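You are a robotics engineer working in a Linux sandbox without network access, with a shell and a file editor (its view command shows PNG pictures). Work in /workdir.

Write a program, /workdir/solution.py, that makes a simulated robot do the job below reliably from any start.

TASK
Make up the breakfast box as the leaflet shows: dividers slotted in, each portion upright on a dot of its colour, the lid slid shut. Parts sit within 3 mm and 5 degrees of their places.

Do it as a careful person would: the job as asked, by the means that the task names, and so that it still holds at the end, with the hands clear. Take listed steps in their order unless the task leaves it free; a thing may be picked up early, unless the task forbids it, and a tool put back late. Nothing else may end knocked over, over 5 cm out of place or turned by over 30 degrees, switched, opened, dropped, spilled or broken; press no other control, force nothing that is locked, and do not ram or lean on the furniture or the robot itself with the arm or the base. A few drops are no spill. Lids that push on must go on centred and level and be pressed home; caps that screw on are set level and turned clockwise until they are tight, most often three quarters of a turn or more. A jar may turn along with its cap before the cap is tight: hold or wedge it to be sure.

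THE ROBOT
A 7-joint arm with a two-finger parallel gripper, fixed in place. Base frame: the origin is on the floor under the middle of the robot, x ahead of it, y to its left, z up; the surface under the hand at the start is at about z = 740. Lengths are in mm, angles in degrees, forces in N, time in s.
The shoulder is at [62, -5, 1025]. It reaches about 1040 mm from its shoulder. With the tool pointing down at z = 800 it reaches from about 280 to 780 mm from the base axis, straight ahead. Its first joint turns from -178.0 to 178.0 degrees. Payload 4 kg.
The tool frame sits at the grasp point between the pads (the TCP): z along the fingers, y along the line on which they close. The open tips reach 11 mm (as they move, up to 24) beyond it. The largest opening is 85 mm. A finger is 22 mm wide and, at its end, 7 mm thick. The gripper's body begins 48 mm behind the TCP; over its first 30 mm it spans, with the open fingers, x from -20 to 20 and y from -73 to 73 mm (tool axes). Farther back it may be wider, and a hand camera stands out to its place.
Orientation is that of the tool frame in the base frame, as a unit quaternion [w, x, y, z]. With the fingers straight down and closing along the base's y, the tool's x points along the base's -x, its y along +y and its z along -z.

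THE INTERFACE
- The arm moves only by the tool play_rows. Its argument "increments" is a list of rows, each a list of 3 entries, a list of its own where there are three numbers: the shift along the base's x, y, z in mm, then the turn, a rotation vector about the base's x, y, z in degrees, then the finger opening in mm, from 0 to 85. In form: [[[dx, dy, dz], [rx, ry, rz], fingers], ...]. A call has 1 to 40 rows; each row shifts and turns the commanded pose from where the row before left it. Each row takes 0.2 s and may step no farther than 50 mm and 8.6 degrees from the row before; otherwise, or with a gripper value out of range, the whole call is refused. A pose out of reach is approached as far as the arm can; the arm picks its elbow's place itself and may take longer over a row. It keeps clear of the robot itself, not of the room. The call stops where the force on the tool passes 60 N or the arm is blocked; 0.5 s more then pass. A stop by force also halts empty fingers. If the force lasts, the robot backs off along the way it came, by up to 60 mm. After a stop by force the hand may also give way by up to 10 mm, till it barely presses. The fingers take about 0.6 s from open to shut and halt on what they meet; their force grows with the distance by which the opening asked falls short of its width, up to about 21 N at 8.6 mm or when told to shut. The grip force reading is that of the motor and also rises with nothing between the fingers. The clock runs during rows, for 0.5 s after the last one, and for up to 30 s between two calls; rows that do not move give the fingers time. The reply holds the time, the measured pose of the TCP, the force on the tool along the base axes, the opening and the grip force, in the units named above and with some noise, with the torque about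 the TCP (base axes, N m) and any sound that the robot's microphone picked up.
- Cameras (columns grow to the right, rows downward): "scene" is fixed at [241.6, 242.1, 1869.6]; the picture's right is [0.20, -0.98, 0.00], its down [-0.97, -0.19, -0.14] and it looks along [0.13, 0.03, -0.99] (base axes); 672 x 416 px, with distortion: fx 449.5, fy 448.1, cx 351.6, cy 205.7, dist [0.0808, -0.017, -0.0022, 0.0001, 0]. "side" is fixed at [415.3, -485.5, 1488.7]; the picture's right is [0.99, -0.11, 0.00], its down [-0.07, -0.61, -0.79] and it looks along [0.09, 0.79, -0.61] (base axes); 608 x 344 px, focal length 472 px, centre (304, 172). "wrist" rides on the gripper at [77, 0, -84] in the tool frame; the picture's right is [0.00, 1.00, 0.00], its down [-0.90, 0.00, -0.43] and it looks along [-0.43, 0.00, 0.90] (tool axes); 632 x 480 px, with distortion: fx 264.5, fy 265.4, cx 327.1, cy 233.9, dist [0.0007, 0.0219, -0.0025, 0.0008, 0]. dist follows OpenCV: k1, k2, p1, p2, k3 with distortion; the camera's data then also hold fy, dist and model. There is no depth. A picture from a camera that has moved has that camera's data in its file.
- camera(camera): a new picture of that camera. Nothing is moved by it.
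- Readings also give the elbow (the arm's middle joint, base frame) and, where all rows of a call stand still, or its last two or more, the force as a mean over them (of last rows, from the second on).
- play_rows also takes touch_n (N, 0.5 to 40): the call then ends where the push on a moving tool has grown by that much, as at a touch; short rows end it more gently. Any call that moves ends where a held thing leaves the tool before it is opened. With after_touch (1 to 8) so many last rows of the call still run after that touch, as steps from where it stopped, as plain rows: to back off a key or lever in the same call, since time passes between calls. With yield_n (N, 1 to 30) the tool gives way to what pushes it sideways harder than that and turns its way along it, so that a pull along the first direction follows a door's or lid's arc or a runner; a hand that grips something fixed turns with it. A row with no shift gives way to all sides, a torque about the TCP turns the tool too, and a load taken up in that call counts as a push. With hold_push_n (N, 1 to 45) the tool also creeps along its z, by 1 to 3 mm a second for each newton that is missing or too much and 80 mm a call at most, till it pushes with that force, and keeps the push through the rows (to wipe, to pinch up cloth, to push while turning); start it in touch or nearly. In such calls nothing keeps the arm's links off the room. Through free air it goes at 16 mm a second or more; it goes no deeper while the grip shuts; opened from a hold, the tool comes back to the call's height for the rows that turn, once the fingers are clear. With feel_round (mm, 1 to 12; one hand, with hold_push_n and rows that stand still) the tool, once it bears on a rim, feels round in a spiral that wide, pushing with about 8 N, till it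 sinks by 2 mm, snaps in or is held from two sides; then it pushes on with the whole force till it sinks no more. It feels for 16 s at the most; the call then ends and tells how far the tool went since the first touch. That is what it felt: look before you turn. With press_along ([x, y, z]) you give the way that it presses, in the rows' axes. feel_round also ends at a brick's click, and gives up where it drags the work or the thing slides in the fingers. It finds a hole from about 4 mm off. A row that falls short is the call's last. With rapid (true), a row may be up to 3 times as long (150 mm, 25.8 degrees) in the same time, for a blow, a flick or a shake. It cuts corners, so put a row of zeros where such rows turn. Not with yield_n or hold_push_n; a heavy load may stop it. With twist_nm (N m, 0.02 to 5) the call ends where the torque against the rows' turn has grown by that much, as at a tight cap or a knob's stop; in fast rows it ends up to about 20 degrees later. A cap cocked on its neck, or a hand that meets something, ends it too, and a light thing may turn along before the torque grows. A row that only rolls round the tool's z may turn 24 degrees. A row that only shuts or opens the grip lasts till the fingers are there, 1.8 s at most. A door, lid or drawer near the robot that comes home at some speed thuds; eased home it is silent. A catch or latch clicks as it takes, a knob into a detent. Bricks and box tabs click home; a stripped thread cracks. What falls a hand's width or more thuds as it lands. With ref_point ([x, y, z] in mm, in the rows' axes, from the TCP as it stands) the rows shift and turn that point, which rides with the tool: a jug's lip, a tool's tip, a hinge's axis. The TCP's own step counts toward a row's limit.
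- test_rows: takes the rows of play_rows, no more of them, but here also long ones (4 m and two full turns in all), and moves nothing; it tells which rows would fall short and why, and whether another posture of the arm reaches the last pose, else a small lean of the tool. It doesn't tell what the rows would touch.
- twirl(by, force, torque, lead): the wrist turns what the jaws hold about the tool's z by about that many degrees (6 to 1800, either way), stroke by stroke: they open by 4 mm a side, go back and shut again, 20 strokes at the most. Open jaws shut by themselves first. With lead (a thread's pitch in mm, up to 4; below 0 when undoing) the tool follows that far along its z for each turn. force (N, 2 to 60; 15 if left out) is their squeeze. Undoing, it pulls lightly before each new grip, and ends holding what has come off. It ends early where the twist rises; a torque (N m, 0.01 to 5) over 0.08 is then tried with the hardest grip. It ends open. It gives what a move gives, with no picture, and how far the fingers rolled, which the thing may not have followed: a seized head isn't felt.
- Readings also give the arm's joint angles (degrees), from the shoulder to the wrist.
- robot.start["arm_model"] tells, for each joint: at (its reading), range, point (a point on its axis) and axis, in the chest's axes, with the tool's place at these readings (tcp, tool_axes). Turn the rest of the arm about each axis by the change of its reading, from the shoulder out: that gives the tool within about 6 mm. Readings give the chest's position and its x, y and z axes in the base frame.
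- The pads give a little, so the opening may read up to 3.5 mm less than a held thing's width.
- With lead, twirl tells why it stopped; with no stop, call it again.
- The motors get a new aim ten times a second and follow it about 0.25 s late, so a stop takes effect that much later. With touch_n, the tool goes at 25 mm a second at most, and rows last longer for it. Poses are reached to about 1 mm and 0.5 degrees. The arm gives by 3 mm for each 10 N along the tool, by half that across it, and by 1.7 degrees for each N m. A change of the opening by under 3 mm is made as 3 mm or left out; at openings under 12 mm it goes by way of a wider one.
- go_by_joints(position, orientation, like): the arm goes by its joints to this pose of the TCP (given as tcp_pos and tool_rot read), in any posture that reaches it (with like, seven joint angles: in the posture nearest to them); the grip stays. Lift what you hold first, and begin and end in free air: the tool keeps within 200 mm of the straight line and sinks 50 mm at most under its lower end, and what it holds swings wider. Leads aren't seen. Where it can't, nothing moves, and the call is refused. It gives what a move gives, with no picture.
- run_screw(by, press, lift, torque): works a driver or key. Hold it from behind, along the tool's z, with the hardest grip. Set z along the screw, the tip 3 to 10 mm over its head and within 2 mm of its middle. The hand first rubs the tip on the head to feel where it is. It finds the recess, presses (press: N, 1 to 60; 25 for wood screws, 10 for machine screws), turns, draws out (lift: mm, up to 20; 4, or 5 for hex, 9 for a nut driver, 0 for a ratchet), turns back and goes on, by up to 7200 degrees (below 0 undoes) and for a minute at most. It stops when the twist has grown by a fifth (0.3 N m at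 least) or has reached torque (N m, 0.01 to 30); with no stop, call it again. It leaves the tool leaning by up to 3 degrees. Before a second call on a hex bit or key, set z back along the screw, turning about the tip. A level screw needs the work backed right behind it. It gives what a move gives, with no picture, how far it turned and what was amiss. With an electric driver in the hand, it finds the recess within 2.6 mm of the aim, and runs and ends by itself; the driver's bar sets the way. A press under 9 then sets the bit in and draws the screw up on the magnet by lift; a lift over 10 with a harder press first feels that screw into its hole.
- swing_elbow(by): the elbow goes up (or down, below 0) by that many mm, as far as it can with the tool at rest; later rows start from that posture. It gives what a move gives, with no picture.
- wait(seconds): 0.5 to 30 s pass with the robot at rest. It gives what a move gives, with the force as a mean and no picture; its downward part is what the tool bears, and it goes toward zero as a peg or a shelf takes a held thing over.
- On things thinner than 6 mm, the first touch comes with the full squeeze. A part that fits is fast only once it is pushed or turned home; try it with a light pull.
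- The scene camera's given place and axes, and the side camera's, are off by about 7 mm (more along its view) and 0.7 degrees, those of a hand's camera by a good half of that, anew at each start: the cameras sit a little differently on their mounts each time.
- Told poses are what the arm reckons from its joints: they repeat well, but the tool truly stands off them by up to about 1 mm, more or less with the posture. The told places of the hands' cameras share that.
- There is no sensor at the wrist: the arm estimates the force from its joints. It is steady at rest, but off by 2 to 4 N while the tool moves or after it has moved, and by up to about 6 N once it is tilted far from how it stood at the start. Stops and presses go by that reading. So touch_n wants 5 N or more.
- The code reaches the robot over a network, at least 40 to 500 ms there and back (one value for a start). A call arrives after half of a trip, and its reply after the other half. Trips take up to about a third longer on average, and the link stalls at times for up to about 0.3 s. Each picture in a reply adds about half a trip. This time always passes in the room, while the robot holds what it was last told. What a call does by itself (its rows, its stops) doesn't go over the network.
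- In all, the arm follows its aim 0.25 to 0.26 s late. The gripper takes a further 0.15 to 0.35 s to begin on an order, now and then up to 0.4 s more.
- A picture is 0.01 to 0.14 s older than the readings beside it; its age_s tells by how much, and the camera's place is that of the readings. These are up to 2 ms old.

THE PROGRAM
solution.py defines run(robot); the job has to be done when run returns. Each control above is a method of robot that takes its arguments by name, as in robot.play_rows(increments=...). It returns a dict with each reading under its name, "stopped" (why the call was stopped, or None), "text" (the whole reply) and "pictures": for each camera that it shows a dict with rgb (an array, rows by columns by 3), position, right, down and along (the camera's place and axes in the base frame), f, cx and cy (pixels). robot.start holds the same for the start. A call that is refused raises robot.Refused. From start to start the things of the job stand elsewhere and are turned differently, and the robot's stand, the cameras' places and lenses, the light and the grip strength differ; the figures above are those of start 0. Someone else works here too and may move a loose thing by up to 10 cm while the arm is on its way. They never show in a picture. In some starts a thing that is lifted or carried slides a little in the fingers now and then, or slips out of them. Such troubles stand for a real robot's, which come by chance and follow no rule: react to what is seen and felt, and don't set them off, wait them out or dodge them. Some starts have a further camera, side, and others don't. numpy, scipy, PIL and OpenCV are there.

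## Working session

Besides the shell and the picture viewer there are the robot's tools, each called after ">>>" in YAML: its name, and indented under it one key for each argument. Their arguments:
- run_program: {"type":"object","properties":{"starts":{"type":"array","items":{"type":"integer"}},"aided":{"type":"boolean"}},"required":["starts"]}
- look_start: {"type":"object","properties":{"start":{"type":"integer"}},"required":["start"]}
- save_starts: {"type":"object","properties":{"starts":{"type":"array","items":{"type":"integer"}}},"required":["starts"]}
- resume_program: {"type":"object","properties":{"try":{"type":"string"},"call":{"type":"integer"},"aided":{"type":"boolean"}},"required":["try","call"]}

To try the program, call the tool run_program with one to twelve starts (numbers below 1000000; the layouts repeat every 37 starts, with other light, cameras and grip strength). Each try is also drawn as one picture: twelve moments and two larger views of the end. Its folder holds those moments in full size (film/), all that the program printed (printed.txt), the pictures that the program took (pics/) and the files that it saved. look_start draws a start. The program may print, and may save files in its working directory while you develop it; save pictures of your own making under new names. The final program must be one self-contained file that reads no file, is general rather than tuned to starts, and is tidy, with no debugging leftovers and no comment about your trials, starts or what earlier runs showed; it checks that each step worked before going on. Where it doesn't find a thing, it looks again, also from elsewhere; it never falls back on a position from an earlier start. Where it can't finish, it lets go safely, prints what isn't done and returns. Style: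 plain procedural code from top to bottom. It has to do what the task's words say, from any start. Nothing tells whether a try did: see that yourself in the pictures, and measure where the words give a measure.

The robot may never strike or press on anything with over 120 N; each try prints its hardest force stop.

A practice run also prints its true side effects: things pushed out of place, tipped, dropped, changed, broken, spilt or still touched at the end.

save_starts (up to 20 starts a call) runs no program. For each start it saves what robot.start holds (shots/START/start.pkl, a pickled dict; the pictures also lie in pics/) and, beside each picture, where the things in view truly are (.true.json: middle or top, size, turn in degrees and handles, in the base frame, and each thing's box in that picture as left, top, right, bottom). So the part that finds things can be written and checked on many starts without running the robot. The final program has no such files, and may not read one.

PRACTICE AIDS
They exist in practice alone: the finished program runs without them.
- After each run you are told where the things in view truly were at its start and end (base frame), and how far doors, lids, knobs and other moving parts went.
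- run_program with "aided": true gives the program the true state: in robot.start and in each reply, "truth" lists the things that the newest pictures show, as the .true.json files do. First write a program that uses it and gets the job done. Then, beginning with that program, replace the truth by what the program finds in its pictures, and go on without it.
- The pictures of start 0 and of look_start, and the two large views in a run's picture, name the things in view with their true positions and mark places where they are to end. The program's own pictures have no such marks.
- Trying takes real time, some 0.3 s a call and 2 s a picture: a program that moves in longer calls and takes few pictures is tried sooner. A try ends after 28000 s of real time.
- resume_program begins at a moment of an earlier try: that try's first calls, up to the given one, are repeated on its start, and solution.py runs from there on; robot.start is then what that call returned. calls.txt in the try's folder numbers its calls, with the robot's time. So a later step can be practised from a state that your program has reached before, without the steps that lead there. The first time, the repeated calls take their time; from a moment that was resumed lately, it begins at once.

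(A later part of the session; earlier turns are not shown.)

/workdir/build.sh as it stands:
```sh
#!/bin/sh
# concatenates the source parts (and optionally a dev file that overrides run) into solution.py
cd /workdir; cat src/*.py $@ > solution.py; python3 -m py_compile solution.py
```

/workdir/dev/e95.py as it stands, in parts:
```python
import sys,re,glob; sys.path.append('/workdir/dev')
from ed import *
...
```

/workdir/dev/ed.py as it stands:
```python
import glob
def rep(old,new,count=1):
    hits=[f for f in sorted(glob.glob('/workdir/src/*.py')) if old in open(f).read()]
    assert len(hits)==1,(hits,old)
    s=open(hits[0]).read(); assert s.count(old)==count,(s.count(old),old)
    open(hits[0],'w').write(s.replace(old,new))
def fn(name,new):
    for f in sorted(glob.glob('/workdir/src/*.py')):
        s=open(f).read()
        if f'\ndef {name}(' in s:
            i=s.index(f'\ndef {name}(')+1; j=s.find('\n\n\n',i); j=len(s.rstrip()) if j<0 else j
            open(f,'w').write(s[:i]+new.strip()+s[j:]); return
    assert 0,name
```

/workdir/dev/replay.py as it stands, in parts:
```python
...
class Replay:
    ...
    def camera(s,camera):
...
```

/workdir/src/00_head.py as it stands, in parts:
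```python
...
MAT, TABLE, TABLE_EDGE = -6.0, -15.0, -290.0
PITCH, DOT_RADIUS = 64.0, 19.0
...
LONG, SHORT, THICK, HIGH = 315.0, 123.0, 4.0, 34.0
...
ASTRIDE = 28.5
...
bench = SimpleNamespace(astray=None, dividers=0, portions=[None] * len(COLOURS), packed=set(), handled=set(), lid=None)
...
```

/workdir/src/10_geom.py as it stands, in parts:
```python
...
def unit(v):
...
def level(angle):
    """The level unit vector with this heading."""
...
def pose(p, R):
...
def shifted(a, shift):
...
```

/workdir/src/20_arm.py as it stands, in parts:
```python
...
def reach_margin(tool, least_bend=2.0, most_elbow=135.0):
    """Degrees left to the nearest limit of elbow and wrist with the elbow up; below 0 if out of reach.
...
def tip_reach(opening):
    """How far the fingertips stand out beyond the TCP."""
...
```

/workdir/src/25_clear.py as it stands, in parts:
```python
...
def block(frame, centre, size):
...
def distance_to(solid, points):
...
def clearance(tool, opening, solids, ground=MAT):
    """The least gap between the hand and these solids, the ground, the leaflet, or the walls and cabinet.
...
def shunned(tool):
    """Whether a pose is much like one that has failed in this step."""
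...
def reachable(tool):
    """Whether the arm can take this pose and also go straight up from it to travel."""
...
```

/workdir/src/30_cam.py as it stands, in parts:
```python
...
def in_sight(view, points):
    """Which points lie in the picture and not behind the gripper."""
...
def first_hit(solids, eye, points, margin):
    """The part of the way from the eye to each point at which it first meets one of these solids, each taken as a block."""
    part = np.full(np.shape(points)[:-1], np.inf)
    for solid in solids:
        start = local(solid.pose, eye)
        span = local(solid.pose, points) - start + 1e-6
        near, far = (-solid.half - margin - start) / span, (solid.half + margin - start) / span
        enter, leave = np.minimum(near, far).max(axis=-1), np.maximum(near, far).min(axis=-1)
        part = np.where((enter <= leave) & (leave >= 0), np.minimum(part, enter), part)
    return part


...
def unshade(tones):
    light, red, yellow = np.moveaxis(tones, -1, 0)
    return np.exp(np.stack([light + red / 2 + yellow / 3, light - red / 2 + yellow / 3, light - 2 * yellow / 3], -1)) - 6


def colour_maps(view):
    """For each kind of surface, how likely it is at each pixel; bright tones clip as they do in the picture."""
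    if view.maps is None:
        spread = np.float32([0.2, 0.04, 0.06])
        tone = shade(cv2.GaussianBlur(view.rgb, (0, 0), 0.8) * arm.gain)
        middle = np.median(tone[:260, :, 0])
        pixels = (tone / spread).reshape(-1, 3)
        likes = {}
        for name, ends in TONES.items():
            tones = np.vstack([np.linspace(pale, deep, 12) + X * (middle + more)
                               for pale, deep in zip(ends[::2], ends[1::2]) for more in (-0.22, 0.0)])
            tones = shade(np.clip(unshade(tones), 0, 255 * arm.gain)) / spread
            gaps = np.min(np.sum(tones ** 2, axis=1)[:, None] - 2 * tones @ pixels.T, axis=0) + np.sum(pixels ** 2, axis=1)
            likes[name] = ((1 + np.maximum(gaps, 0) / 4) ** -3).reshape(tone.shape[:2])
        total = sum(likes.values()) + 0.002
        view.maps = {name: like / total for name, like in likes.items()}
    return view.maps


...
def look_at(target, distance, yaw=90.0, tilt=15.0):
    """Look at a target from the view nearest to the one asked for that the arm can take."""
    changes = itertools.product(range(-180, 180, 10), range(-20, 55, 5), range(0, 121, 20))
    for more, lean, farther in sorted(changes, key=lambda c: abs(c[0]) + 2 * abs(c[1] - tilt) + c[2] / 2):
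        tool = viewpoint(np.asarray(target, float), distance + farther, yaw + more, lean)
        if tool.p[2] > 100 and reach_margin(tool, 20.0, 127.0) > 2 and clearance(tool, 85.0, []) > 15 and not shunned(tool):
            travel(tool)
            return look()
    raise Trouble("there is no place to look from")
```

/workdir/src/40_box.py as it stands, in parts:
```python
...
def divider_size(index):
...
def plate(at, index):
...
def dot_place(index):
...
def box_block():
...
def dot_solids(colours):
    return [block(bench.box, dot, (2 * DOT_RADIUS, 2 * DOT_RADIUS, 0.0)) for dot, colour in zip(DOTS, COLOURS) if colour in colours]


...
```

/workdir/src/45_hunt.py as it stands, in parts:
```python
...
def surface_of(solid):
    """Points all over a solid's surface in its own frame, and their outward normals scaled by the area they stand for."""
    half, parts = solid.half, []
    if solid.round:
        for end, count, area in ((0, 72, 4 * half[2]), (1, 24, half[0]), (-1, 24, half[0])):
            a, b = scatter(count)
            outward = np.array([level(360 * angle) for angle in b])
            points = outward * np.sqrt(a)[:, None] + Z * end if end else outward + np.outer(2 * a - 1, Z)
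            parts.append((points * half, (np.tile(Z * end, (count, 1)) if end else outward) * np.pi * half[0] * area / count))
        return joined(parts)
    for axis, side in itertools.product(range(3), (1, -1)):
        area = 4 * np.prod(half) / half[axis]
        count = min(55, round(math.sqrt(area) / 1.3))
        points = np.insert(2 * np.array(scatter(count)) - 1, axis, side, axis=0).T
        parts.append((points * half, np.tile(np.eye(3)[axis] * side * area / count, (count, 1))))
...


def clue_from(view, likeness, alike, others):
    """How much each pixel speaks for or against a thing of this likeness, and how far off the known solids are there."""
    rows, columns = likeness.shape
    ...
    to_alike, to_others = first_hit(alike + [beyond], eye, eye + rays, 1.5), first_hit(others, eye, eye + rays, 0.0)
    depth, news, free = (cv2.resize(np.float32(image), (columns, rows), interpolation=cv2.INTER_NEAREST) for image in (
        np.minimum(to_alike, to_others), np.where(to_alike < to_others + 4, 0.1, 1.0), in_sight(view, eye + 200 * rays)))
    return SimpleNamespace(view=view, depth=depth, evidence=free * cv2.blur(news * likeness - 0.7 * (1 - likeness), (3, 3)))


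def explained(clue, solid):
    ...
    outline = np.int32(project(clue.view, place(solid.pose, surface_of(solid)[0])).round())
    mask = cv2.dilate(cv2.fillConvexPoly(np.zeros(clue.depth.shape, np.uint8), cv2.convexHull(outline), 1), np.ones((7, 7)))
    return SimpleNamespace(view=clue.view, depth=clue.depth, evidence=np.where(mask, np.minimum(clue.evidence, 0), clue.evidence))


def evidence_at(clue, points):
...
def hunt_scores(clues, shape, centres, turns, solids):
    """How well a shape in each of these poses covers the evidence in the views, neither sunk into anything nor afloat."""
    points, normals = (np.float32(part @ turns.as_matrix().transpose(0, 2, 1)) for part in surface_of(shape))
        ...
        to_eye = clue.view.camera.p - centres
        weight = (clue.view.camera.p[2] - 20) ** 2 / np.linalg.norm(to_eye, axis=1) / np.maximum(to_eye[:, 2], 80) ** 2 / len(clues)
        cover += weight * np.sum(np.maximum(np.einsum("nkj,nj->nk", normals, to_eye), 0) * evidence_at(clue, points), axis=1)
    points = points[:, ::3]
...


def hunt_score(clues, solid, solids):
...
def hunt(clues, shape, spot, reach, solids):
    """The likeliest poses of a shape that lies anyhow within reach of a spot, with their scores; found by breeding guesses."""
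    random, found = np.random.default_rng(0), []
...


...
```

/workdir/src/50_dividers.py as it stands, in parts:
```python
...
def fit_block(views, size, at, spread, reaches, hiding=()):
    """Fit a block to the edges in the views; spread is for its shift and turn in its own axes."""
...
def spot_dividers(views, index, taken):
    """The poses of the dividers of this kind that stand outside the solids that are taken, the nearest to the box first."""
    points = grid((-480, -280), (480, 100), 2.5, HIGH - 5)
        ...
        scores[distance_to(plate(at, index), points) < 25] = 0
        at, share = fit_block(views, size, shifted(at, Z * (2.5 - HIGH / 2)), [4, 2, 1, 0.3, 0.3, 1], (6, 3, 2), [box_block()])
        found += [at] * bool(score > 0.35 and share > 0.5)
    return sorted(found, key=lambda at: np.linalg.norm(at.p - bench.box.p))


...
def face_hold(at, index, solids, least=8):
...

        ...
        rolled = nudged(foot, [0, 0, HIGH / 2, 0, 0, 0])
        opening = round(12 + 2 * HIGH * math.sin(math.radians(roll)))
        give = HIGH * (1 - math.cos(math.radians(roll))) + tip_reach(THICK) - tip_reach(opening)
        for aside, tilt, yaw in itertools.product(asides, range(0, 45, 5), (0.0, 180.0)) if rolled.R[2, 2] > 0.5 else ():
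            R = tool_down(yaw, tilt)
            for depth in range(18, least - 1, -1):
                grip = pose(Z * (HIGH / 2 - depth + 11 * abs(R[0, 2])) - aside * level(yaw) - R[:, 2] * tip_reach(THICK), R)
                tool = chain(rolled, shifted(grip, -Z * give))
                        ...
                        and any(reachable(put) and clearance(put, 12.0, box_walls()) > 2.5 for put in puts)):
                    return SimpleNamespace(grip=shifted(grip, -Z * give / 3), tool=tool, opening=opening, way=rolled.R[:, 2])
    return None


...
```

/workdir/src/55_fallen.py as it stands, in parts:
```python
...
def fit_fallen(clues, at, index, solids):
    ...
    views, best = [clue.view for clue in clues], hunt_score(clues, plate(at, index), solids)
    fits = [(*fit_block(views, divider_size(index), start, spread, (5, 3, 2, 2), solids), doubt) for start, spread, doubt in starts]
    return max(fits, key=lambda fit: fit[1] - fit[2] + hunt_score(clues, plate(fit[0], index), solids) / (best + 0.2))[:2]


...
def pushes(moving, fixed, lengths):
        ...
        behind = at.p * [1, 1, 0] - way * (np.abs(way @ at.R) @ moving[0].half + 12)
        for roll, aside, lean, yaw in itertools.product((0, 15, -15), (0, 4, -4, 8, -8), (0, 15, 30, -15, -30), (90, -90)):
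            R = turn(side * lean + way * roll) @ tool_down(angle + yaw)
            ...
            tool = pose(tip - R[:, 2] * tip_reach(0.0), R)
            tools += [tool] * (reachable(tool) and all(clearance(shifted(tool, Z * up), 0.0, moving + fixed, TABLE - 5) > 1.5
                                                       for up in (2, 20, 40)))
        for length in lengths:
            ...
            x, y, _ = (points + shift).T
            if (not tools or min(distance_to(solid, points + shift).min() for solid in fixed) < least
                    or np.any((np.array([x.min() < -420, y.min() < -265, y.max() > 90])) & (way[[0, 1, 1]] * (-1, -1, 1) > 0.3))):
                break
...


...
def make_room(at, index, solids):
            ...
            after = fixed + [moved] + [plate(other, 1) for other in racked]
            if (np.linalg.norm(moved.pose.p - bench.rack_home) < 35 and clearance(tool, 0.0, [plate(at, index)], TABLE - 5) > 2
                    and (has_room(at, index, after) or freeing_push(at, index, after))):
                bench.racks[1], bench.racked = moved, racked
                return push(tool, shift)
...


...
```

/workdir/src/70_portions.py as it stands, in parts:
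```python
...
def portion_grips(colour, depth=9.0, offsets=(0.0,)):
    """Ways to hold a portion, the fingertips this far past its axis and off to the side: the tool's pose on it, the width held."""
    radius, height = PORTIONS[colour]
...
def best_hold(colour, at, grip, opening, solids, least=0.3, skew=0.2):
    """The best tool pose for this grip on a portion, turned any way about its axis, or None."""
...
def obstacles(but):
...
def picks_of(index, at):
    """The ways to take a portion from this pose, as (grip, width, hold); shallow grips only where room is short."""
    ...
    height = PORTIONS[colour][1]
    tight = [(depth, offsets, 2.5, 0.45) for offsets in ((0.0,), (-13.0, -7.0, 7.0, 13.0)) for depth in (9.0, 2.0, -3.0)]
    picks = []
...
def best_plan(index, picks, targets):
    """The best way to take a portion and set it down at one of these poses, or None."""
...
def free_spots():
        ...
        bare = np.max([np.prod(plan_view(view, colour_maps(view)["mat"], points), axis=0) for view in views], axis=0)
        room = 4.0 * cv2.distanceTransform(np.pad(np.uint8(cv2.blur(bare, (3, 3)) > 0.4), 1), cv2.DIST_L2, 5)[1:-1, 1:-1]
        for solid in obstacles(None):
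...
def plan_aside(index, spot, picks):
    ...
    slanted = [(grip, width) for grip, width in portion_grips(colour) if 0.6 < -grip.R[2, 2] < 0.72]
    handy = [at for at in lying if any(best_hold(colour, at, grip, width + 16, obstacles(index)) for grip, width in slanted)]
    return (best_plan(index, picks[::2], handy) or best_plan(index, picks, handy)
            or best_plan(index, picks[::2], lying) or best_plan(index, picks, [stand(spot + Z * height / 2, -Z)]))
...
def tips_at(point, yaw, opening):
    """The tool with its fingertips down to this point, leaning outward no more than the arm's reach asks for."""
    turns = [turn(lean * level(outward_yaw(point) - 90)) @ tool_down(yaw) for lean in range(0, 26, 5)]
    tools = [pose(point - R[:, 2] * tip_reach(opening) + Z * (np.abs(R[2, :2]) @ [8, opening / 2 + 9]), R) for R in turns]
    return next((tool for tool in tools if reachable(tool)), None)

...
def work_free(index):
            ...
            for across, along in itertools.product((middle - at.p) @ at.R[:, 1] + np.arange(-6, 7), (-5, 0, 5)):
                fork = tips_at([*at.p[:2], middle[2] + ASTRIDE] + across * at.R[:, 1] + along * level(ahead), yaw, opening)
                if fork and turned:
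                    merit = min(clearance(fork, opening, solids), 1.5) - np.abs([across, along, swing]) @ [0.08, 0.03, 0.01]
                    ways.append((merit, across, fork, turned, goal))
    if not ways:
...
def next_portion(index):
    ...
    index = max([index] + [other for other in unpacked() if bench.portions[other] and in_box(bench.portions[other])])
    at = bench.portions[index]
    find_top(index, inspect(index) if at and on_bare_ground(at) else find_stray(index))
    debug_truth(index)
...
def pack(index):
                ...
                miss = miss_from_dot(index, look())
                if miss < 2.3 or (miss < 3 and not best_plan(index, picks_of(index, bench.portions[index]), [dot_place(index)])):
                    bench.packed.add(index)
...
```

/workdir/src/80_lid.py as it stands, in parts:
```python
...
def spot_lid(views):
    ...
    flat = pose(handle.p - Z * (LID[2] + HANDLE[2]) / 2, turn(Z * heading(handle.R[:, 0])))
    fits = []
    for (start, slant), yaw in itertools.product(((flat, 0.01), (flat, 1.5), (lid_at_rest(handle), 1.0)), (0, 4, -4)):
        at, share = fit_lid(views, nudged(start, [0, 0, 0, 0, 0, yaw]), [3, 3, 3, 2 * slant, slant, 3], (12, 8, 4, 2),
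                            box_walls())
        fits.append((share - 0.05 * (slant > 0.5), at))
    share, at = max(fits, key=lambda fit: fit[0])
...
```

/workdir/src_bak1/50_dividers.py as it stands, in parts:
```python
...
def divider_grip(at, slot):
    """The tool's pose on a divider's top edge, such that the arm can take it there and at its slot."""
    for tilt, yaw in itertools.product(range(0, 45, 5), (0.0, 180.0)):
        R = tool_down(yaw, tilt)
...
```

```bash
cd /workdir && cat > dev/e96.py <<'EOF'
import sys,re,glob; sys.path.append('/workdir/dev')
from ed import *
rep('"""The part of the way from the eye to each point at which it first meets one of these solids, each taken as a block."""','"""The part of the way from the eye to each point at which it first meets one of these solids, taken as blocks."""')
rep('''    return np.exp(np.stack([light + red / 2 + yellow / 3, light - red / 2 + yellow / 3, light - 2 * yellow / 3], -1)) - 6''',
'''    logs = [light + red / 2 + yellow / 3, light - red / 2 + yellow / 3, light - 2 * yellow / 3]
    return np.exp(np.stack(logs, axis=-1)) - 6''')
rep('''            gaps = np.min(np.sum(tones ** 2, axis=1)[:, None] - 2 * tones @ pixels.T, axis=0) + np.sum(pixels ** 2, axis=1)''',
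'''            gaps = np.min(np.sum(tones ** 2, axis=1)[:, None] - 2 * tones @ pixels.T, axis=0)
            gaps += np.sum(pixels ** 2, axis=1)''')
rep('''        if tool.p[2] > 100 and reach_margin(tool, 20.0, 127.0) > 2 and clearance(tool, 85.0, []) > 15 and not shunned(tool):''',
'''        if (tool.p[2] > 100 and reach_margin(tool, 20.0, 127.0) > 2 and clearance(tool, 85.0, []) > 15
                and not shunned(tool)):''')
rep('''    return [block(bench.box, dot, (2 * DOT_RADIUS, 2 * DOT_RADIUS, 0.0)) for dot, colour in zip(DOTS, COLOURS) if colour in colours]''',
'''    return [block(bench.box, dot, (2 * DOT_RADIUS, 2 * DOT_RADIUS, 0.0))
            for dot, colour in zip(DOTS, COLOURS) if colour in colours]''')
rep('''"""Points all over a solid's surface in its own frame, and their outward normals scaled by the area they stand for."""''','''"""Points all over a solid's surface in its own frame, and their outward normals, scaled by each point's area."""''')
rep('''            parts.append((points * half, (np.tile(Z * end, (count, 1)) if end else outward) * np.pi * half[0] * area / count))''',
'''            normals = np.tile(Z * end, (count, 1)) if end else outward
            parts.append((points * half, normals * np.pi * half[0] * area / count))''')
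rep('"""How much each pixel speaks for or against a thing of this likeness, and how far off the known solids are there."""','"""How much each pixel speaks for or against a thing of this likeness, and how far off the known solids are."""')
rep('''    depth, news, free = (cv2.resize(np.float32(image), (columns, rows), interpolation=cv2.INTER_NEAREST) for image in (
        np.minimum(to_alike, to_others), np.where(to_alike < to_others + 4, 0.1, 1.0), in_sight(view, eye + 200 * rays)))
    return SimpleNamespace(view=view, depth=depth, evidence=free * cv2.blur(news * likeness - 0.7 * (1 - likeness), (3, 3)))''',
'''    coarse = (np.minimum(to_alike, to_others), np.where(to_alike < to_others + 4, 0.1, 1.0),
              in_sight(view, eye + 200 * rays))
    depth, news, free = (cv2.resize(np.float32(image), (columns, rows), interpolation=cv2.INTER_NEAREST)
                         for image in coarse)
    evidence = free * cv2.blur(news * likeness - 0.7 * (1 - likeness), (3, 3))
    return SimpleNamespace(view=view, depth=depth, evidence=evidence)''')
rep('''    mask = cv2.dilate(cv2.fillConvexPoly(np.zeros(clue.depth.shape, np.uint8), cv2.convexHull(outline), 1), np.ones((7, 7)))
    return SimpleNamespace(view=clue.view, depth=clue.depth, evidence=np.where(mask, np.minimum(clue.evidence, 0), clue.evidence))''',
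'''    mask = cv2.fillConvexPoly(np.zeros(clue.depth.shape, np.uint8), cv2.convexHull(outline), 1)
    evidence = np.where(cv2.dilate(mask, np.ones((7, 7))), np.minimum(clue.evidence, 0), clue.evidence)
    return SimpleNamespace(view=clue.view, depth=clue.depth, evidence=evidence)''')
rep('"""How well a shape in each of these poses covers the evidence in the views, neither sunk into anything nor afloat."""','"""How well a shape in each of these poses covers the evidence, neither sunk into anything nor afloat."""')
rep('''        weight = (clue.view.camera.p[2] - 20) ** 2 / np.linalg.norm(to_eye, axis=1) / np.maximum(to_eye[:, 2], 80) ** 2 / len(clues)
        cover += weight * np.sum(np.maximum(np.einsum("nkj,nj->nk", normals, to_eye), 0) * evidence_at(clue, points), axis=1)''',
'''        weight = ((clue.view.camera.p[2] - 20) / np.maximum(to_eye[:, 2], 80)) ** 2 / len(clues)
        areas = np.maximum(np.einsum("nkj,nj->nk", normals, unit(to_eye)), 0)
        cover += weight * np.sum(areas * evidence_at(clue, points), axis=1)''')
rep('"""The likeliest poses of a shape that lies anyhow within reach of a spot, with their scores; found by breeding guesses."""','"""The likeliest poses of a shape that lies anyhow within reach of a spot, with their scores; bred from guesses."""')
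rep('"""The poses of the dividers of this kind that stand outside the solids that are taken, the nearest to the box first."""','"""The poses of the dividers of this kind that stand outside the solids taken, the nearest to the box first."""')
rep('''        at, share = fit_block(views, size, shifted(at, Z * (2.5 - HIGH / 2)), [4, 2, 1, 0.3, 0.3, 1], (6, 3, 2), [box_block()])''',
'''        at, share = fit_block(views, size, shifted(at, Z * (2.5 - HIGH / 2)), [4, 2, 1, 0.3, 0.3, 1], (6, 3, 2),
                              [box_block()])''')
rep('''        opening = round(12 + 2 * HIGH * math.sin(math.radians(roll)))''','''        if rolled.R[2, 2] <= 0.5:
            continue
        opening = round(12 + 2 * HIGH * math.sin(math.radians(roll)))''')
rep('''(0.0, 180.0)) if rolled.R[2, 2] > 0.5 else ():''','''(0.0, 180.0)):''')
rep('''                grip = pose(Z * (HIGH / 2 - depth + 11 * abs(R[0, 2])) - aside * level(yaw) - R[:, 2] * tip_reach(THICK), R)''',
'''                tip = Z * (HIGH / 2 - depth + 11 * abs(R[0, 2])) - aside * level(yaw)
                grip = pose(tip - R[:, 2] * tip_reach(THICK), R)''')
rep('''                    return SimpleNamespace(grip=shifted(grip, -Z * give / 3), tool=tool, opening=opening, way=rolled.R[:, 2])''',
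'''                    return SimpleNamespace(grip=shifted(grip, -Z * give / 3), tool=tool, opening=opening,
                                           way=rolled.R[:, 2])''')
rep('''    fits = [(*fit_block(views, divider_size(index), start, spread, (5, 3, 2, 2), solids), doubt) for start, spread, doubt in starts]
    return max(fits, key=lambda fit: fit[1] - fit[2] + hunt_score(clues, plate(fit[0], index), solids) / (best + 0.2))[:2]''',
'''    fits = []
    for start, spread, doubt in starts:
        seen, share = fit_block(views, divider_size(index), start, spread, (5, 3, 2, 2), solids)
        fits.append((share - doubt + hunt_score(clues, plate(seen, index), solids) / (best + 0.2), seen, share))
    return max(fits, key=lambda fit: fit[0])[1:]''')
rep('''        for roll, aside, lean, yaw in itertools.product((0, 15, -15), (0, 4, -4, 8, -8), (0, 15, 30, -15, -30), (90, -90)):''',
'''        stances = itertools.product((0, 15, -15), (0, 4, -4, 8, -8), (0, 15, 30, -15, -30), (90, -90))
        for roll, aside, lean, yaw in stances:''')
rep('''            tools += [tool] * (reachable(tool) and all(clearance(shifted(tool, Z * up), 0.0, moving + fixed, TABLE - 5) > 1.5
                                                       for up in (2, 20, 40)))''',
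'''            if reachable(tool) and all(clearance(shifted(tool, Z * up), 0.0, moving + fixed, TABLE - 5) > 1.5
                                       for up in (2, 20, 40)):
                tools.append(tool)''')
rep('''            if (not tools or min(distance_to(solid, points + shift).min() for solid in fixed) < least
                    or np.any((np.array([x.min() < -420, y.min() < -265, y.max() > 90])) & (way[[0, 1, 1]] * (-1, -1, 1) > 0.3))):''',
'''            too_far = (x.min() < -420 and way[0] < -0.3 or y.min() < -265 and way[1] < -0.3
                       or y.max() > 90 and way[1] > 0.3)
            if too_far or not tools or min(distance_to(solid, points + shift).min() for solid in fixed) < least:''')
rep('''            if (np.linalg.norm(moved.pose.p - bench.rack_home) < 35 and clearance(tool, 0.0, [plate(at, index)], TABLE - 5) > 2
''','''            if (np.linalg.norm(moved.pose.p - bench.rack_home) < 35
                    and clearance(tool, 0.0, [plate(at, index)], TABLE - 5) > 2
''')
rep('''"""Ways to hold a portion, the fingertips this far past its axis and off to the side: the tool's pose on it, the width held."""''','''"""Ways to hold a portion, the fingertips this far past its axis and aside, as (tool's pose on it, width held)."""''')
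rep('''    tight = [(depth, offsets, 2.5, 0.45) for offsets in ((0.0,), (-13.0, -7.0, 7.0, 13.0)) for depth in (9.0, 2.0, -3.0)]''',
'''    tight = [(depth, offsets, 2.5, 0.45) for offsets in ((0,), (-13, -7, 7, 13)) for depth in (9.0, 2.0, -3.0)]''')
rep('''        room = 4.0 * cv2.distanceTransform(np.pad(np.uint8(cv2.blur(bare, (3, 3)) > 0.4), 1), cv2.DIST_L2, 5)[1:-1, 1:-1]''',
'''        bare = np.pad(np.uint8(cv2.blur(bare, (3, 3)) > 0.4), 1)
        room = 4.0 * cv2.distanceTransform(bare, cv2.DIST_L2, 5)[1:-1, 1:-1]''')
rep('''    handy = [at for at in lying if any(best_hold(colour, at, grip, width + 16, obstacles(index)) for grip, width in slanted)]''',
'''    handy = [at for at in lying
             if any(best_hold(colour, at, grip, width + 16, obstacles(index)) for grip, width in slanted)]''')
rep('''    tools = [pose(point - R[:, 2] * tip_reach(opening) + Z * (np.abs(R[2, :2]) @ [8, opening / 2 + 9]), R) for R in turns]''',
'''    tools = [pose(point - R[:, 2] * tip_reach(opening) + Z * (np.abs(R[2, :2]) @ [8, opening / 2 + 9]), R)
             for R in turns]''')
rep('''                fork = tips_at([*at.p[:2], middle[2] + ASTRIDE] + across * at.R[:, 1] + along * level(ahead), yaw, opening)''',
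'''                spot = [*at.p[:2], middle[2] + ASTRIDE] + across * at.R[:, 1] + along * level(ahead)
                fork = tips_at(spot, yaw, opening)''')
rep('''                    merit = min(clearance(fork, opening, solids), 1.5) - np.abs([across, along, swing]) @ [0.08, 0.03, 0.01]
                    ways.append((merit, across, fork, turned, goal))''',
'''                    cost = np.abs([across, along, swing]) @ [0.08, 0.03, 0.01]
                    ways.append((min(clearance(fork, opening, solids), 1.5) - cost, across, fork, turned, goal))''')
rep('''                if miss < 2.3 or (miss < 3 and not best_plan(index, picks_of(index, bench.portions[index]), [dot_place(index)])):''',
'''                at = bench.portions[index]
                if miss < 2.3 or (miss < 3 and not best_plan(index, picks_of(index, at), [dot_place(index)])):''')
EOF
python3 dev/e96.py && python3 final.py && ./build.sh dev/rec.py
```

```text
undefined set()
lines 2537 long []
```

>>> run_program:
  starts: [1019,1020,1021,1022,1023,1024,1025,1026,1027,1028]
  aided: false

```text
start 1019: the program ran to its end; ended at 1128 s after 652 calls; force stops 0; side effects: none; picture: runs/062_start1019/film.png
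truly, at the start (base frame, mm): long divider middle [434.0, -40.0, 770.0], turned -90.0 degrees; short divider middle [460.0, 313.0, 770.0], turned 0.0 degrees; short divider middle [460.0, 271.0, 770.0], turned 0.0 degrees; short divider middle [460.0, 229.0, 770.0], turned 0.0 degrees; short divider middle [460.0, 187.0, 770.0], turned 0.0 degrees; strawberry jam jar middle [333.0, -452.0, 772.0], turned -172.0 degrees; marmalade jar middle [350.0, -542.0, 763.0], turned 59.0 degrees; plum jam jar middle [294.0, -342.0, 772.0], turned 3.0 degrees; nut spread jar middle [490.0, -290.0, 772.0], turned 15.0 degrees; biscuit roll middle [598.0, -444.0, 772.0], turned 150.0 degrees; green tea tin middle [521.0, -404.0, 771.0], turned -179.0 degrees; ground coffee tin middle [527.0, -471.0, 771.0], turned -138.0 degrees; creamer tub middle [369.0, -380.0, 769.0], turned 23.0 degrees; creamer tub middle [554.0, -276.0, 769.0], turned 91.0 degrees; sugar drum middle [356.0, -299.0, 769.0], turned -148.0 degrees; sliding lid middle [340.0, -40.0, 760.0], turned -90.0 degrees
truly, at the end (base frame, mm): long divider middle [531.0, -39.0, 772.0], turned -90.0 degrees; short divider middle [531.0, -135.0, 772.0], turned 0.0 degrees; short divider middle [531.0, -71.0, 772.0], turned 0.0 degrees; short divider middle [531.0, -7.0, 772.0], turned 0.0 degrees; short divider middle [532.0, 57.0, 772.0], turned 0.0 degrees; plum jam jar middle [563.0, -40.0, 778.0], turned -148.0 degrees; nut spread jar middle [563.0, -104.0, 778.0], turned 150.0 degrees; biscuit roll middle [563.0, -168.0, 778.0], turned -165.0 degrees; green tea tin middle [500.0, 90.0, 777.0], turned -134.0 degrees; ground coffee tin middle [499.0, 25.0, 777.0], turned 87.0 degrees; creamer tub middle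 [499.0, -38.0, 775.0], turned 158.0 degrees; creamer tub middle [499.0, -102.0, 775.0], turned -135.0 degrees; sugar drum middle [499.0, -166.0, 775.0], turned 61.0 degrees; sliding lid middle [531.0, -43.0, 818.0], turned -90.0 degrees; breakfast box middle [531.0, -39.0, 783.0], turned -90.0 degrees; divider stand middle [434.0, -40.0, 756.0], turned -90.0 degrees
p1 Trouble: the orange portion was missed
shut The breakfast box is made up.

start 1020: the program ran to its end; ended at 1031 s after 619 calls; force stops 0; side effects: none; picture: runs/062_start1020/film.png
truly, at the start (base frame, mm): long divider middle [300.0, 455.0, 770.0], turned -45.0 degrees; short divider middle [69.0, 723.0, 770.0], turned 45.0 degrees; short divider middle [98.0, 694.0, 770.0], turned 45.0 degrees; short divider middle [128.0, 664.0, 770.0], turned 45.0 degrees; short divider middle [158.0, 634.0, 770.0], turned 45.0 degrees; strawberry jam jar middle [608.0, 206.0, 772.0], turned 165.0 degrees; marmalade jar middle [676.0, 235.0, 772.0], turned -128.0 degrees; plum jam jar middle [470.0, 94.0, 772.0], turned 143.0 degrees; nut spread jar middle [558.0, 375.0, 772.0], turned 45.0 degrees; biscuit roll middle [653.0, 144.0, 767.0], turned 70.0 degrees; green tea tin middle [545.0, 165.0, 771.0], turned 125.0 degrees; ground coffee tin middle [448.0, 192.0, 771.0], turned -84.0 degrees; creamer tub middle [559.0, 301.0, 769.0], turned -143.0 degrees; creamer tub middle [769.0, 207.0, 760.0], turned 152.0 degrees; sugar drum middle [564.0, 24.0, 760.0], turned -57.0 degrees; sliding lid middle [233.0, 389.0, 760.0], turned -45.0 degrees
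truly, at the end (base frame, mm): long divider middle [370.0, 526.0, 772.0], turned -45.0 degrees; short divider middle [437.0, 458.0, 772.0], turned 45.0 degrees; short divider middle [392.0, 504.0, 772.0], turned 45.0 degrees; short divider middle [347.0, 549.0, 772.0], turned 45.0 degrees; short divider middle [302.0, 594.0, 772.0], turned 45.0 degrees; strawberry jam jar middle [302.0, 639.0, 778.0], turned -150.0 degrees; marmalade jar middle [347.0, 594.0, 778.0], turned 8.0 degrees; plum jam jar middle [392.0, 548.0, 778.0], turned -97.0 degrees; nut spread jar middle [438.0, 503.0, 778.0], turned 180.0 degrees; biscuit roll middle [481.0, 458.0, 778.0], turned 119.0 degrees; green tea tin middle [258.0, 595.0, 777.0], turned -101.0 degrees; ground coffee tin middle [302.0, 549.0, 777.0], turned 51.0 degrees; creamer tub middle [391.0, 458.0, 775.0], turned 81.0 degrees; creamer tub middle [347.0, 504.0, 775.0], turned 92.0 degrees; sugar drum middle [437.0, 414.0, 775.0], turned -42.0 degrees; sliding lid middle [372.0, 523.0, 818.0], turned -45.0 degrees
shut The breakfast box is made up.

start 1021: the program ran to its end; ended at 1221 s after 640 calls; force stops 0; side effects: none; picture: runs/062_start1021/film.png
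truly, at the start (base frame, mm): long divider middle [300.0, 455.0, 770.0], turned -45.0 degrees; short divider middle [69.0, 723.0, 770.0], turned 45.0 degrees; short divider middle [98.0, 694.0, 770.0], turned 45.0 degrees; short divider middle [128.0, 664.0, 770.0], turned 45.0 degrees; short divider middle [158.0, 634.0, 770.0], turned 45.0 degrees; strawberry jam jar middle [429.0, 163.0, 772.0], turned -14.0 degrees; marmalade jar middle [682.0, 298.0, 772.0], turned -14.0 degrees; plum jam jar middle [493.0, 94.0, 772.0], turned 159.0 degrees; nut spread jar middle [659.0, 111.0, 763.0], turned 86.0 degrees; biscuit roll middle [508.0, 326.0, 772.0], turned -61.0 degrees; green tea tin middle [575.0, 213.0, 771.0], turned 163.0 degrees; ground coffee tin middle [524.0, 163.0, 771.0], turned 71.0 degrees; creamer tub middle [712.0, 174.0, 760.0], turned -10.0 degrees; creamer tub middle [496.0, 243.0, 769.0], turned 57.0 degrees; sugar drum middle [448.0, 271.0, 769.0], turned -45.0 degrees; sliding lid middle [233.0, 389.0, 760.0], turned -45.0 degrees
truly, at the end (base frame, mm): long divider middle [370.0, 526.0, 772.0], turned -45.0 degrees; short divider middle [437.0, 458.0, 772.0], turned 45.0 degrees; short divider middle [392.0, 503.0, 772.0], turned 45.0 degrees; short divider middle [347.0, 548.0, 772.0], turned 45.0 degrees; short divider middle [302.0, 594.0, 772.0], turned 45.0 degrees; strawberry jam jar middle [302.0, 638.0, 778.0], turned 121.0 degrees; marmalade jar middle [349.0, 593.0, 778.0], turned -149.0 degrees; plum jam jar middle [393.0, 548.0, 778.0], turned -66.0 degrees; nut spread jar middle [437.0, 502.0, 778.0], turned 176.0 degrees; biscuit roll middle [483.0, 456.0, 778.0], turned -16.0 degrees; green tea tin middle [256.0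, 594.0, 777.0], turned 28.0 degrees; ground coffee tin middle [302.0, 548.0, 777.0], turned -64.0 degrees; creamer tub middle [393.0, 457.0, 775.0], turned 155.0 degrees; creamer tub middle [348.0, 502.0, 775.0], turned -78.0 degrees; sugar drum middle [436.0, 412.0, 775.0], turned -180.0 degrees; sliding lid middle [373.0, 523.0, 818.0], turned -45.0 degrees
shut The breakfast box is made up.

start 1022: the program ran to its end; ended at 1738 s after 898 calls; force stops 0; side effects: none; picture: runs/062_start1022/film.png
truly, at the start (base frame, mm): long divider middle [406.0, 420.0, 770.0], turned -45.0 degrees; short divider middle [175.0, 688.0, 770.0], turned 45.0 degrees; short divider middle [204.0, 658.0, 770.0], turned 45.0 degrees; short divider middle [234.0, 629.0, 770.0], turned 45.0 degrees; short divider middle [264.0, 599.0, 770.0], turned 45.0 degrees; strawberry jam jar middle [585.0, 159.0, 772.0], turned -71.0 degrees; marmalade jar middle [745.0, 230.0, 772.0], turned 45.0 degrees; plum jam jar middle [513.0, 182.0, 772.0], turned -5.0 degrees; nut spread jar middle [726.0, 69.0, 763.0], turned -159.0 degrees; biscuit roll middle [793.0, 107.0, 758.0], turned -138.0 degrees; green tea tin middle [701.0, 16.0, 759.0], turned -128.0 degrees; ground coffee tin middle [667.0, 333.0, 771.0], turned 47.0 degrees; creamer tub middle [610.0, 84.0, 769.0], turned -83.0 degrees; creamer tub middle [640.0, 262.0, 769.0], turned 144.0 degrees; sugar drum middle [668.0, 192.0, 769.0], turned -109.0 degrees; sliding lid middle [313.0, 369.0, 760.0], turned 138.0 degrees
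truly, at the end (base frame, mm): long divider middle [475.0, 489.0, 772.0], turned -45.0 degrees; short divider middle [543.0, 421.0, 772.0], turned 45.0 degrees; short divider middle [498.0, 466.0, 772.0], turned 45.0 degrees; short divider middle [452.0, 512.0, 772.0], turned 45.0 degrees; short divider middle [407.0, 557.0, 772.0], turned 45.0 degrees; strawberry jam jar middle [407.0, 602.0, 778.0], turned -101.0 degrees; marmalade jar middle [453.0, 557.0, 778.0], turned 149.0 degrees; plum jam jar middle [499.0, 511.0, 778.0], turned -140.0 degrees; nut spread jar middle [544.0, 466.0, 778.0], turned -173.0 degrees; biscuit roll middle [589.0, 421.0, 778.0], turned -86.0 degrees; green tea tin middle [362.0, 556.0, 777.0], turned -40.0 degrees; ground coffee tin middle [407.0, 511.0, 777.0], turned -90.0 degrees; creamer tub middle [453.0, 467.0, 775.0], turned -38.0 degrees; creamer tub middle [499.0, 421.0, 775.0], turned -170.0 degrees; sugar drum middle [543.0, 376.0, 775.0], turned 26.0 degrees; sliding lid middle [478.0, 486.0, 818.0], turned 135.0 degrees
s0 Trouble: the divider slipped out of the fingers
s0 Trouble: the divider slipped out of the fingers
p0 Trouble: the red portion was missed
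shut The breakfast box is made up.

start 1023: the program ran to its end; ended at 1196 s after 658 calls; force stops 0; side effects: none; picture: runs/062_start1023/film.png
truly, at the start (base frame, mm): long divider middle [335.0, 349.0, 770.0], turned -45.0 degrees; short divider middle [104.0, 617.0, 770.0], turned 45.0 degrees; short divider middle [134.0, 588.0, 770.0], turned 45.0 degrees; short divider middle [163.0, 558.0, 770.0], turned 45.0 degrees; short divider middle [193.0, 528.0, 770.0], turned 45.0 degrees; strawberry jam jar middle [689.0, 134.0, 772.0], turned -105.0 degrees; marmalade jar middle [619.0, 100.0, 772.0], turned 90.0 degrees; plum jam jar middle [608.0, 205.0, 772.0], turned 179.0 degrees; nut spread jar middle [461.0, 55.0, 772.0], turned 94.0 degrees; biscuit roll middle [631.0, 278.0, 772.0], turned 94.0 degrees; green tea tin middle [717.0, 68.0, 766.0], turned -125.0 degrees; ground coffee tin middle [576.0, -11.0, 771.0], turned -28.0 degrees; creamer tub middle [781.0, 102.0, 760.0], turned -46.0 degrees; creamer tub middle [552.0, 237.0, 769.0], turned 41.0 degrees; sugar drum middle [484.0, 165.0, 769.0], turned -45.0 degrees; sliding lid middle [269.0, 283.0, 760.0], turned -45.0 degrees
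truly, at the end (base frame, mm): long divider middle [402.0, 422.0, 772.0], turned -45.0 degrees; short divider middle [469.0, 354.0, 772.0], turned 45.0 degrees; short divider middle [424.0, 400.0, 772.0], turned 45.0 degrees; short divider middle [379.0, 445.0, 772.0], turned 45.0 degrees; short divider middle [334.0, 490.0, 772.0], turned 45.0 degrees; strawberry jam jar middle [334.0, 536.0, 778.0], turned -60.0 degrees; marmalade jar middle [379.0, 489.0, 778.0], turned -45.0 degrees; plum jam jar middle [424.0, 445.0, 778.0], turned -47.0 degrees; nut spread jar middle [469.0, 399.0, 778.0], turned -56.0 degrees; biscuit roll middle [515.0, 355.0, 778.0], turned -71.0 degrees; green tea tin middle [290.0, 491.0, 777.0], turned 102.0 degrees; ground coffee tin middle [333.0, 445.0, 777.0], turned -164.0 degrees; creamer tub middle [424.0, 354.0, 775.0], turned 164.0 degrees; creamer tub middle [378.0, 399.0, 775.0], turned -94.0 degrees; sugar drum middle [469.0, 308.0, 775.0], turned -90.0 degrees; sliding lid middle [404.0, 419.0, 818.0], turned -45.0 degrees
shut The breakfast box is made up.

start 1024: the program ran to its end; ended at 1100 s after 626 calls; force stops 0; side effects: none; picture: runs/062_start1024/film.png
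truly, at the start (base frame, mm): long divider middle [335.0, 491.0, 770.0], turned -45.0 degrees; short divider middle [104.0, 759.0, 770.0], turned 45.0 degrees; short divider middle [134.0, 729.0, 770.0], turned 45.0 degrees; short divider middle [163.0, 699.0, 770.0], turned 45.0 degrees; short divider middle [193.0, 670.0, 770.0], turned 45.0 degrees; strawberry jam jar middle [692.0, 328.0, 772.0], turned 36.0 degrees; marmalade jar middle [680.0, 126.0, 763.0], turned -88.0 degrees; plum jam jar middle [727.0, 250.0, 772.0], turned 93.0 degrees; nut spread jar middle [428.0, 234.0, 772.0], turned -42.0 degrees; biscuit roll middle [610.0, 291.0, 772.0], turned -43.0 degrees; green tea tin middle [496.0, 313.0, 771.0], turned -17.0 degrees; ground coffee tin middle [583.0, 157.0, 771.0], turned 52.0 degrees; creamer tub middle [484.0, 153.0, 769.0], turned 62.0 degrees; creamer tub middle [539.0, 362.0, 769.0], turned -45.0 degrees; sugar drum middle [611.0, 211.0, 769.0], turned 41.0 degrees; sliding lid middle [269.0, 424.0, 760.0], turned -45.0 degrees
truly, at the end (base frame, mm): long divider middle [403.0, 561.0, 772.0], turned -45.0 degrees; short divider middle [471.0, 493.0, 772.0], turned 45.0 degrees; short divider middle [426.0, 539.0, 772.0], turned 45.0 degrees; short divider middle [381.0, 584.0, 772.0], turned 45.0 degrees; short divider middle [336.0, 630.0, 772.0], turned 45.0 degrees; strawberry jam jar middle [336.0, 675.0, 778.0], turned 51.0 degrees; marmalade jar middle [381.0, 629.0, 778.0], turned 16.0 degrees; plum jam jar middle [426.0, 584.0, 778.0], turned 168.0 degrees; nut spread jar middle [471.0, 538.0, 778.0], turned 93.0 degrees; biscuit roll middle [517.0, 494.0, 778.0], turned 3.0 degrees; green tea tin middle [291.0,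 629.0, 777.0], turned 28.0 degrees; ground coffee tin middle [337.0, 585.0, 777.0], turned 143.0 degrees; creamer tub middle [381.0, 539.0, 775.0], turned -73.0 degrees; creamer tub middle [426.0, 493.0, 775.0], turned 0.0 degrees; sugar drum middle [471.0, 449.0, 775.0], turned 176.0 degrees; sliding lid middle [406.0, 558.0, 818.0], turned -45.0 degrees
shut The breakfast box is made up.

start 1025: the program ran to its end; ended at 1179 s after 713 calls; force stops 0; side effects: none; picture: runs/062_start1025/film.png
truly, at the start (base frame, mm): long divider middle [371.0, 385.0, 770.0], turned -45.0 degrees; short divider middle [139.0, 653.0, 770.0], turned 45.0 degrees; short divider middle [169.0, 623.0, 770.0], turned 45.0 degrees; short divider middle [199.0, 593.0, 770.0], turned 45.0 degrees; short divider middle [229.0, 564.0, 770.0], turned 45.0 degrees; strawberry jam jar middle [523.0, 201.0, 772.0], turned 90.0 degrees; marmalade jar middle [759.0, 224.0, 772.0], turned 143.0 degrees; plum jam jar middle [853.0, 146.0, 763.0], turned -146.0 degrees; nut spread jar middle [464.0, 146.0, 772.0], turned -45.0 degrees; biscuit roll middle [645.0, 307.0, 772.0], turned -155.0 degrees; green tea tin middle [743.0, 70.0, 762.0], turned -22.0 degrees; ground coffee tin middle [697.0, 6.0, 758.0], turned -136.0 degrees; creamer tub middle [501.0, 52.0, 769.0], turned 113.0 degrees; creamer tub middle [577.0, 34.0, 769.0], turned 11.0 degrees; sugar drum middle [650.0, 206.0, 769.0], turned -167.0 degrees; sliding lid middle [304.0, 318.0, 760.0], turned -45.0 degrees
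truly, at the end (base frame, mm): long divider middle [440.0, 456.0, 772.0], turned -45.0 degrees; short divider middle [508.0, 388.0, 772.0], turned 45.0 degrees; short divider middle [463.0, 433.0, 772.0], turned 45.0 degrees; short divider middle [418.0, 478.0, 772.0], turned 45.0 degrees; short divider middle [373.0, 524.0, 772.0], turned 45.0 degrees; strawberry jam jar middle [372.0, 569.0, 778.0], turned 135.0 degrees; marmalade jar middle [417.0, 524.0, 778.0], turned 112.0 degrees; plum jam jar middle [463.0, 479.0, 778.0], turned -176.0 degrees; nut spread jar middle [508.0, 433.0, 778.0], turned 0.0 degrees; biscuit roll middle [553.0, 387.0, 778.0], turned 159.0 degrees; green tea tin middle [329.0, 524.0, 777.0], turned -143.0 degrees; ground coffee tin middle [373.0, 479.0, 777.0], turned -19.0 degrees; creamer tub middle [464.0, 389.0, 775.0], turned -112.0 degrees; creamer tub middle [418.0, 433.0, 775.0], turned 101.0 degrees; sugar drum middle [508.0, 342.0, 775.0], turned 147.0 degrees; sliding lid middle [443.0, 453.0, 818.0], turned -45.0 degrees
shut The breakfast box is made up.

start 1026: the program ran to its end; ended at 1317 s after 782 calls; force stops 0; side effects: none; picture: runs/062_start1026/film.png
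truly, at the start (base frame, mm): long divider middle [335.0, 420.0, 770.0], turned -45.0 degrees; short divider middle [104.0, 688.0, 770.0], turned 45.0 degrees; short divider middle [134.0, 658.0, 770.0], turned 45.0 degrees; short divider middle [163.0, 629.0, 770.0], turned 45.0 degrees; short divider middle [193.0, 599.0, 770.0], turned 45.0 degrees; strawberry jam jar middle [655.0, 40.0, 759.0], turned -138.0 degrees; marmalade jar middle [709.0, 87.0, 763.0], turned -110.0 degrees; plum jam jar middle [514.0, 78.0, 772.0], turned 40.0 degrees; nut spread jar middle [429.0, 181.0, 772.0], turned -45.0 degrees; biscuit roll middle [645.0, 346.0, 772.0], turned 150.0 degrees; green tea tin middle [490.0, 142.0, 771.0], turned -71.0 degrees; ground coffee tin middle [667.0, 176.0, 771.0], turned 25.0 degrees; creamer tub middle [569.0, 109.0, 769.0], turned 21.0 degrees; creamer tub middle [649.0, 240.0, 769.0], turned 125.0 degrees; sugar drum middle [501.0, 252.0, 769.0], turned 45.0 degrees; sliding lid middle [269.0, 353.0, 760.0], turned -45.0 degrees
truly, at the end (base frame, mm): long divider middle [405.0, 489.0, 772.0], turned -45.0 degrees; short divider middle [473.0, 421.0, 772.0], turned 45.0 degrees; short divider middle [427.0, 467.0, 772.0], turned 45.0 degrees; short divider middle [382.0, 513.0, 772.0], turned 45.0 degrees; short divider middle [337.0, 558.0, 772.0], turned 45.0 degrees; strawberry jam jar middle [338.0, 603.0, 778.0], turned 161.0 degrees; marmalade jar middle [383.0, 558.0, 778.0], turned -20.0 degrees; plum jam jar middle [428.0, 512.0, 778.0], turned 84.0 degrees; nut spread jar middle [474.0, 466.0, 778.0], turned 179.0 degrees; biscuit roll middle [518.0, 422.0, 778.0], turned -14.0 degrees; green tea tin middle [293.0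, 558.0, 777.0], turned -27.0 degrees; ground coffee tin middle [337.0, 513.0, 777.0], turned 70.0 degrees; creamer tub middle [382.0, 467.0, 775.0], turned 156.0 degrees; creamer tub middle [427.0, 422.0, 775.0], turned -101.0 degrees; sugar drum middle [472.0, 377.0, 775.0], turned 180.0 degrees; sliding lid middle [408.0, 487.0, 818.0], turned -45.0 degrees
shut The breakfast box is made up.

start 1027: the program ran to its end; ended at 1750 s after 915 calls; force stops 0; side effects: none; picture: runs/062_start1027/film.png
truly, at the start (base frame, mm): long divider middle [300.0, 455.0, 770.0], turned -45.0 degrees; short divider middle [69.0, 723.0, 770.0], turned 45.0 degrees; short divider middle [98.0, 694.0, 770.0], turned 45.0 degrees; short divider middle [128.0, 664.0, 770.0], turned 45.0 degrees; short divider middle [158.0, 634.0, 770.0], turned 45.0 degrees; strawberry jam jar middle [516.0, 69.0, 772.0], turned -63.0 degrees; marmalade jar middle [573.0, 252.0, 772.0], turned -59.0 degrees; plum jam jar middle [457.0, 140.0, 772.0], turned -11.0 degrees; nut spread jar middle [412.0, 206.0, 772.0], turned 30.0 degrees; biscuit roll middle [583.0, 45.0, 763.0], turned 25.0 degrees; green tea tin middle [679.0, 141.0, 759.0], turned 46.0 degrees; ground coffee tin middle [671.0, 329.0, 771.0], turned -21.0 degrees; creamer tub middle [584.0, 407.0, 769.0], turned -137.0 degrees; creamer tub middle [640.0, 265.0, 769.0], turned -47.0 degrees; sugar drum middle [514.0, 275.0, 769.0], turned 121.0 degrees; sliding lid middle [233.0, 389.0, 760.0], turned -45.0 degrees
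truly, at the end (base frame, mm): long divider middle [370.0, 526.0, 772.0], turned -45.0 degrees; short divider middle [438.0, 459.0, 772.0], turned 45.0 degrees; short divider middle [393.0, 503.0, 772.0], turned 45.0 degrees; short divider middle [347.0, 549.0, 772.0], turned 45.0 degrees; short divider middle [303.0, 594.0, 772.0], turned 45.0 degrees; strawberry jam jar middle [302.0, 640.0, 778.0], turned -176.0 degrees; marmalade jar middle [347.0, 594.0, 778.0], turned -14.0 degrees; plum jam jar middle [392.0, 549.0, 778.0], turned 124.0 degrees; nut spread jar middle [438.0, 502.0, 778.0], turned -135.0 degrees; biscuit roll middle [483.0, 458.0, 778.0], turned 130.0 degrees; green tea tin middle [257.0, 595.0, 777.0], turned 79.0 degrees; ground coffee tin middle [704.0, 385.0, 759.0], turned -66.0 degrees; creamer tub middle [584.0, 407.0, 769.0], turned -137.0 degrees; creamer tub middle [640.0, 265.0, 769.0], turned -47.0 degrees; sugar drum middle [514.0, 275.0, 769.0], turned 121.0 degrees; sliding lid middle [233.0, 389.0, 760.0], turned -45.0 degrees
p0 Trouble: the red portion slipped out of the fingers
p6 Trouble: the black portion slipped out of the fingers
p6 Trouble: there is no way to take the black portion
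p6 Trouble: there is no way to take the black portion
p6 Trouble: there is no way to take the black portion
p6 Trouble: there is no way to take the black portion
p6 Trouble: there is no way to take the black portion
p6 Trouble: there is no way to take the black portion
p6 Trouble: there is no way to take the black portion
p6 Trouble: there is no way to take the black portion
p6 Trouble: there is no way to take the black portion
p6 Trouble: there is no way to take the black portion
p6 Trouble: there is no way to take the black portion
p6 Not done: the black portion, the white portion, the white portion, the pink portion, checking the portions, the lid

start 1028: the program ran to its end; ended at 1178 s after 643 calls; force stops 0; side effects: none; picture: runs/062_start1028/film.png
truly, at the start (base frame, mm): long divider middle [335.0, 420.0, 770.0], turned -45.0 degrees; short divider middle [104.0, 688.0, 770.0], turned 45.0 degrees; short divider middle [134.0, 658.0, 770.0], turned 45.0 degrees; short divider middle [163.0, 629.0, 770.0], turned 45.0 degrees; short divider middle [193.0, 599.0, 770.0], turned 45.0 degrees; strawberry jam jar middle [632.0, 164.0, 772.0], turned 48.0 degrees; marmalade jar middle [560.0, 290.0, 772.0], turned 169.0 degrees; plum jam jar middle [629.0, 330.0, 772.0], turned 139.0 degrees; nut spread jar middle [450.0, 170.0, 772.0], turned -49.0 degrees; biscuit roll middle [558.0, 186.0, 772.0], turned 5.0 degrees; green tea tin middle [533.0, 100.0, 771.0], turned 108.0 degrees; ground coffee tin middle [670.0, 254.0, 771.0], turned 165.0 degrees; creamer tub middle [708.0, 116.0, 760.0], turned -157.0 degrees; creamer tub middle [583.0, 49.0, 769.0], turned -175.0 degrees; sugar drum middle [585.0, 129.0, 769.0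], turned -137.0 degrees; sliding lid middle [269.0, 353.0, 760.0], turned -45.0 degrees
truly, at the end (base frame, mm): long divider middle [406.0, 490.0, 772.0], turned -45.0 degrees; short divider middle [474.0, 422.0, 772.0], turned 45.0 degrees; short divider middle [428.0, 468.0, 772.0], turned 45.0 degrees; short divider middle [383.0, 513.0, 772.0], turned 45.0 degrees; short divider middle [338.0, 558.0, 772.0], turned 45.0 degrees; strawberry jam jar middle [338.0, 603.0, 778.0], turned 168.0 degrees; marmalade jar middle [383.0, 558.0, 778.0], turned -56.0 degrees; plum jam jar middle [428.0, 513.0, 778.0], turned -176.0 degrees; nut spread jar middle [474.0, 467.0, 778.0], turned -4.0 degrees; biscuit roll middle [519.0, 424.0, 778.0], turned 141.0 degrees; green tea tin middle [294.0, 558.0, 777.0], turned 139.0 degrees; ground coffee tin middle [338.0, 513.0, 777.0], turned 37.0 degrees; creamer tub middle [428.0, 423.0, 775.0], turned -82.0 degrees; creamer tub middle [384.0, 468.0, 775.0], turned 50.0 degrees; sugar drum middle [474.0, 377.0, 775.0], turned -2.0 degrees; sliding lid middle [409.0, 487.0, 818.0], turned -45.0 degrees
p6 Trouble: the black portion is no longer where it was
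shut The breakfast box is made up.
```

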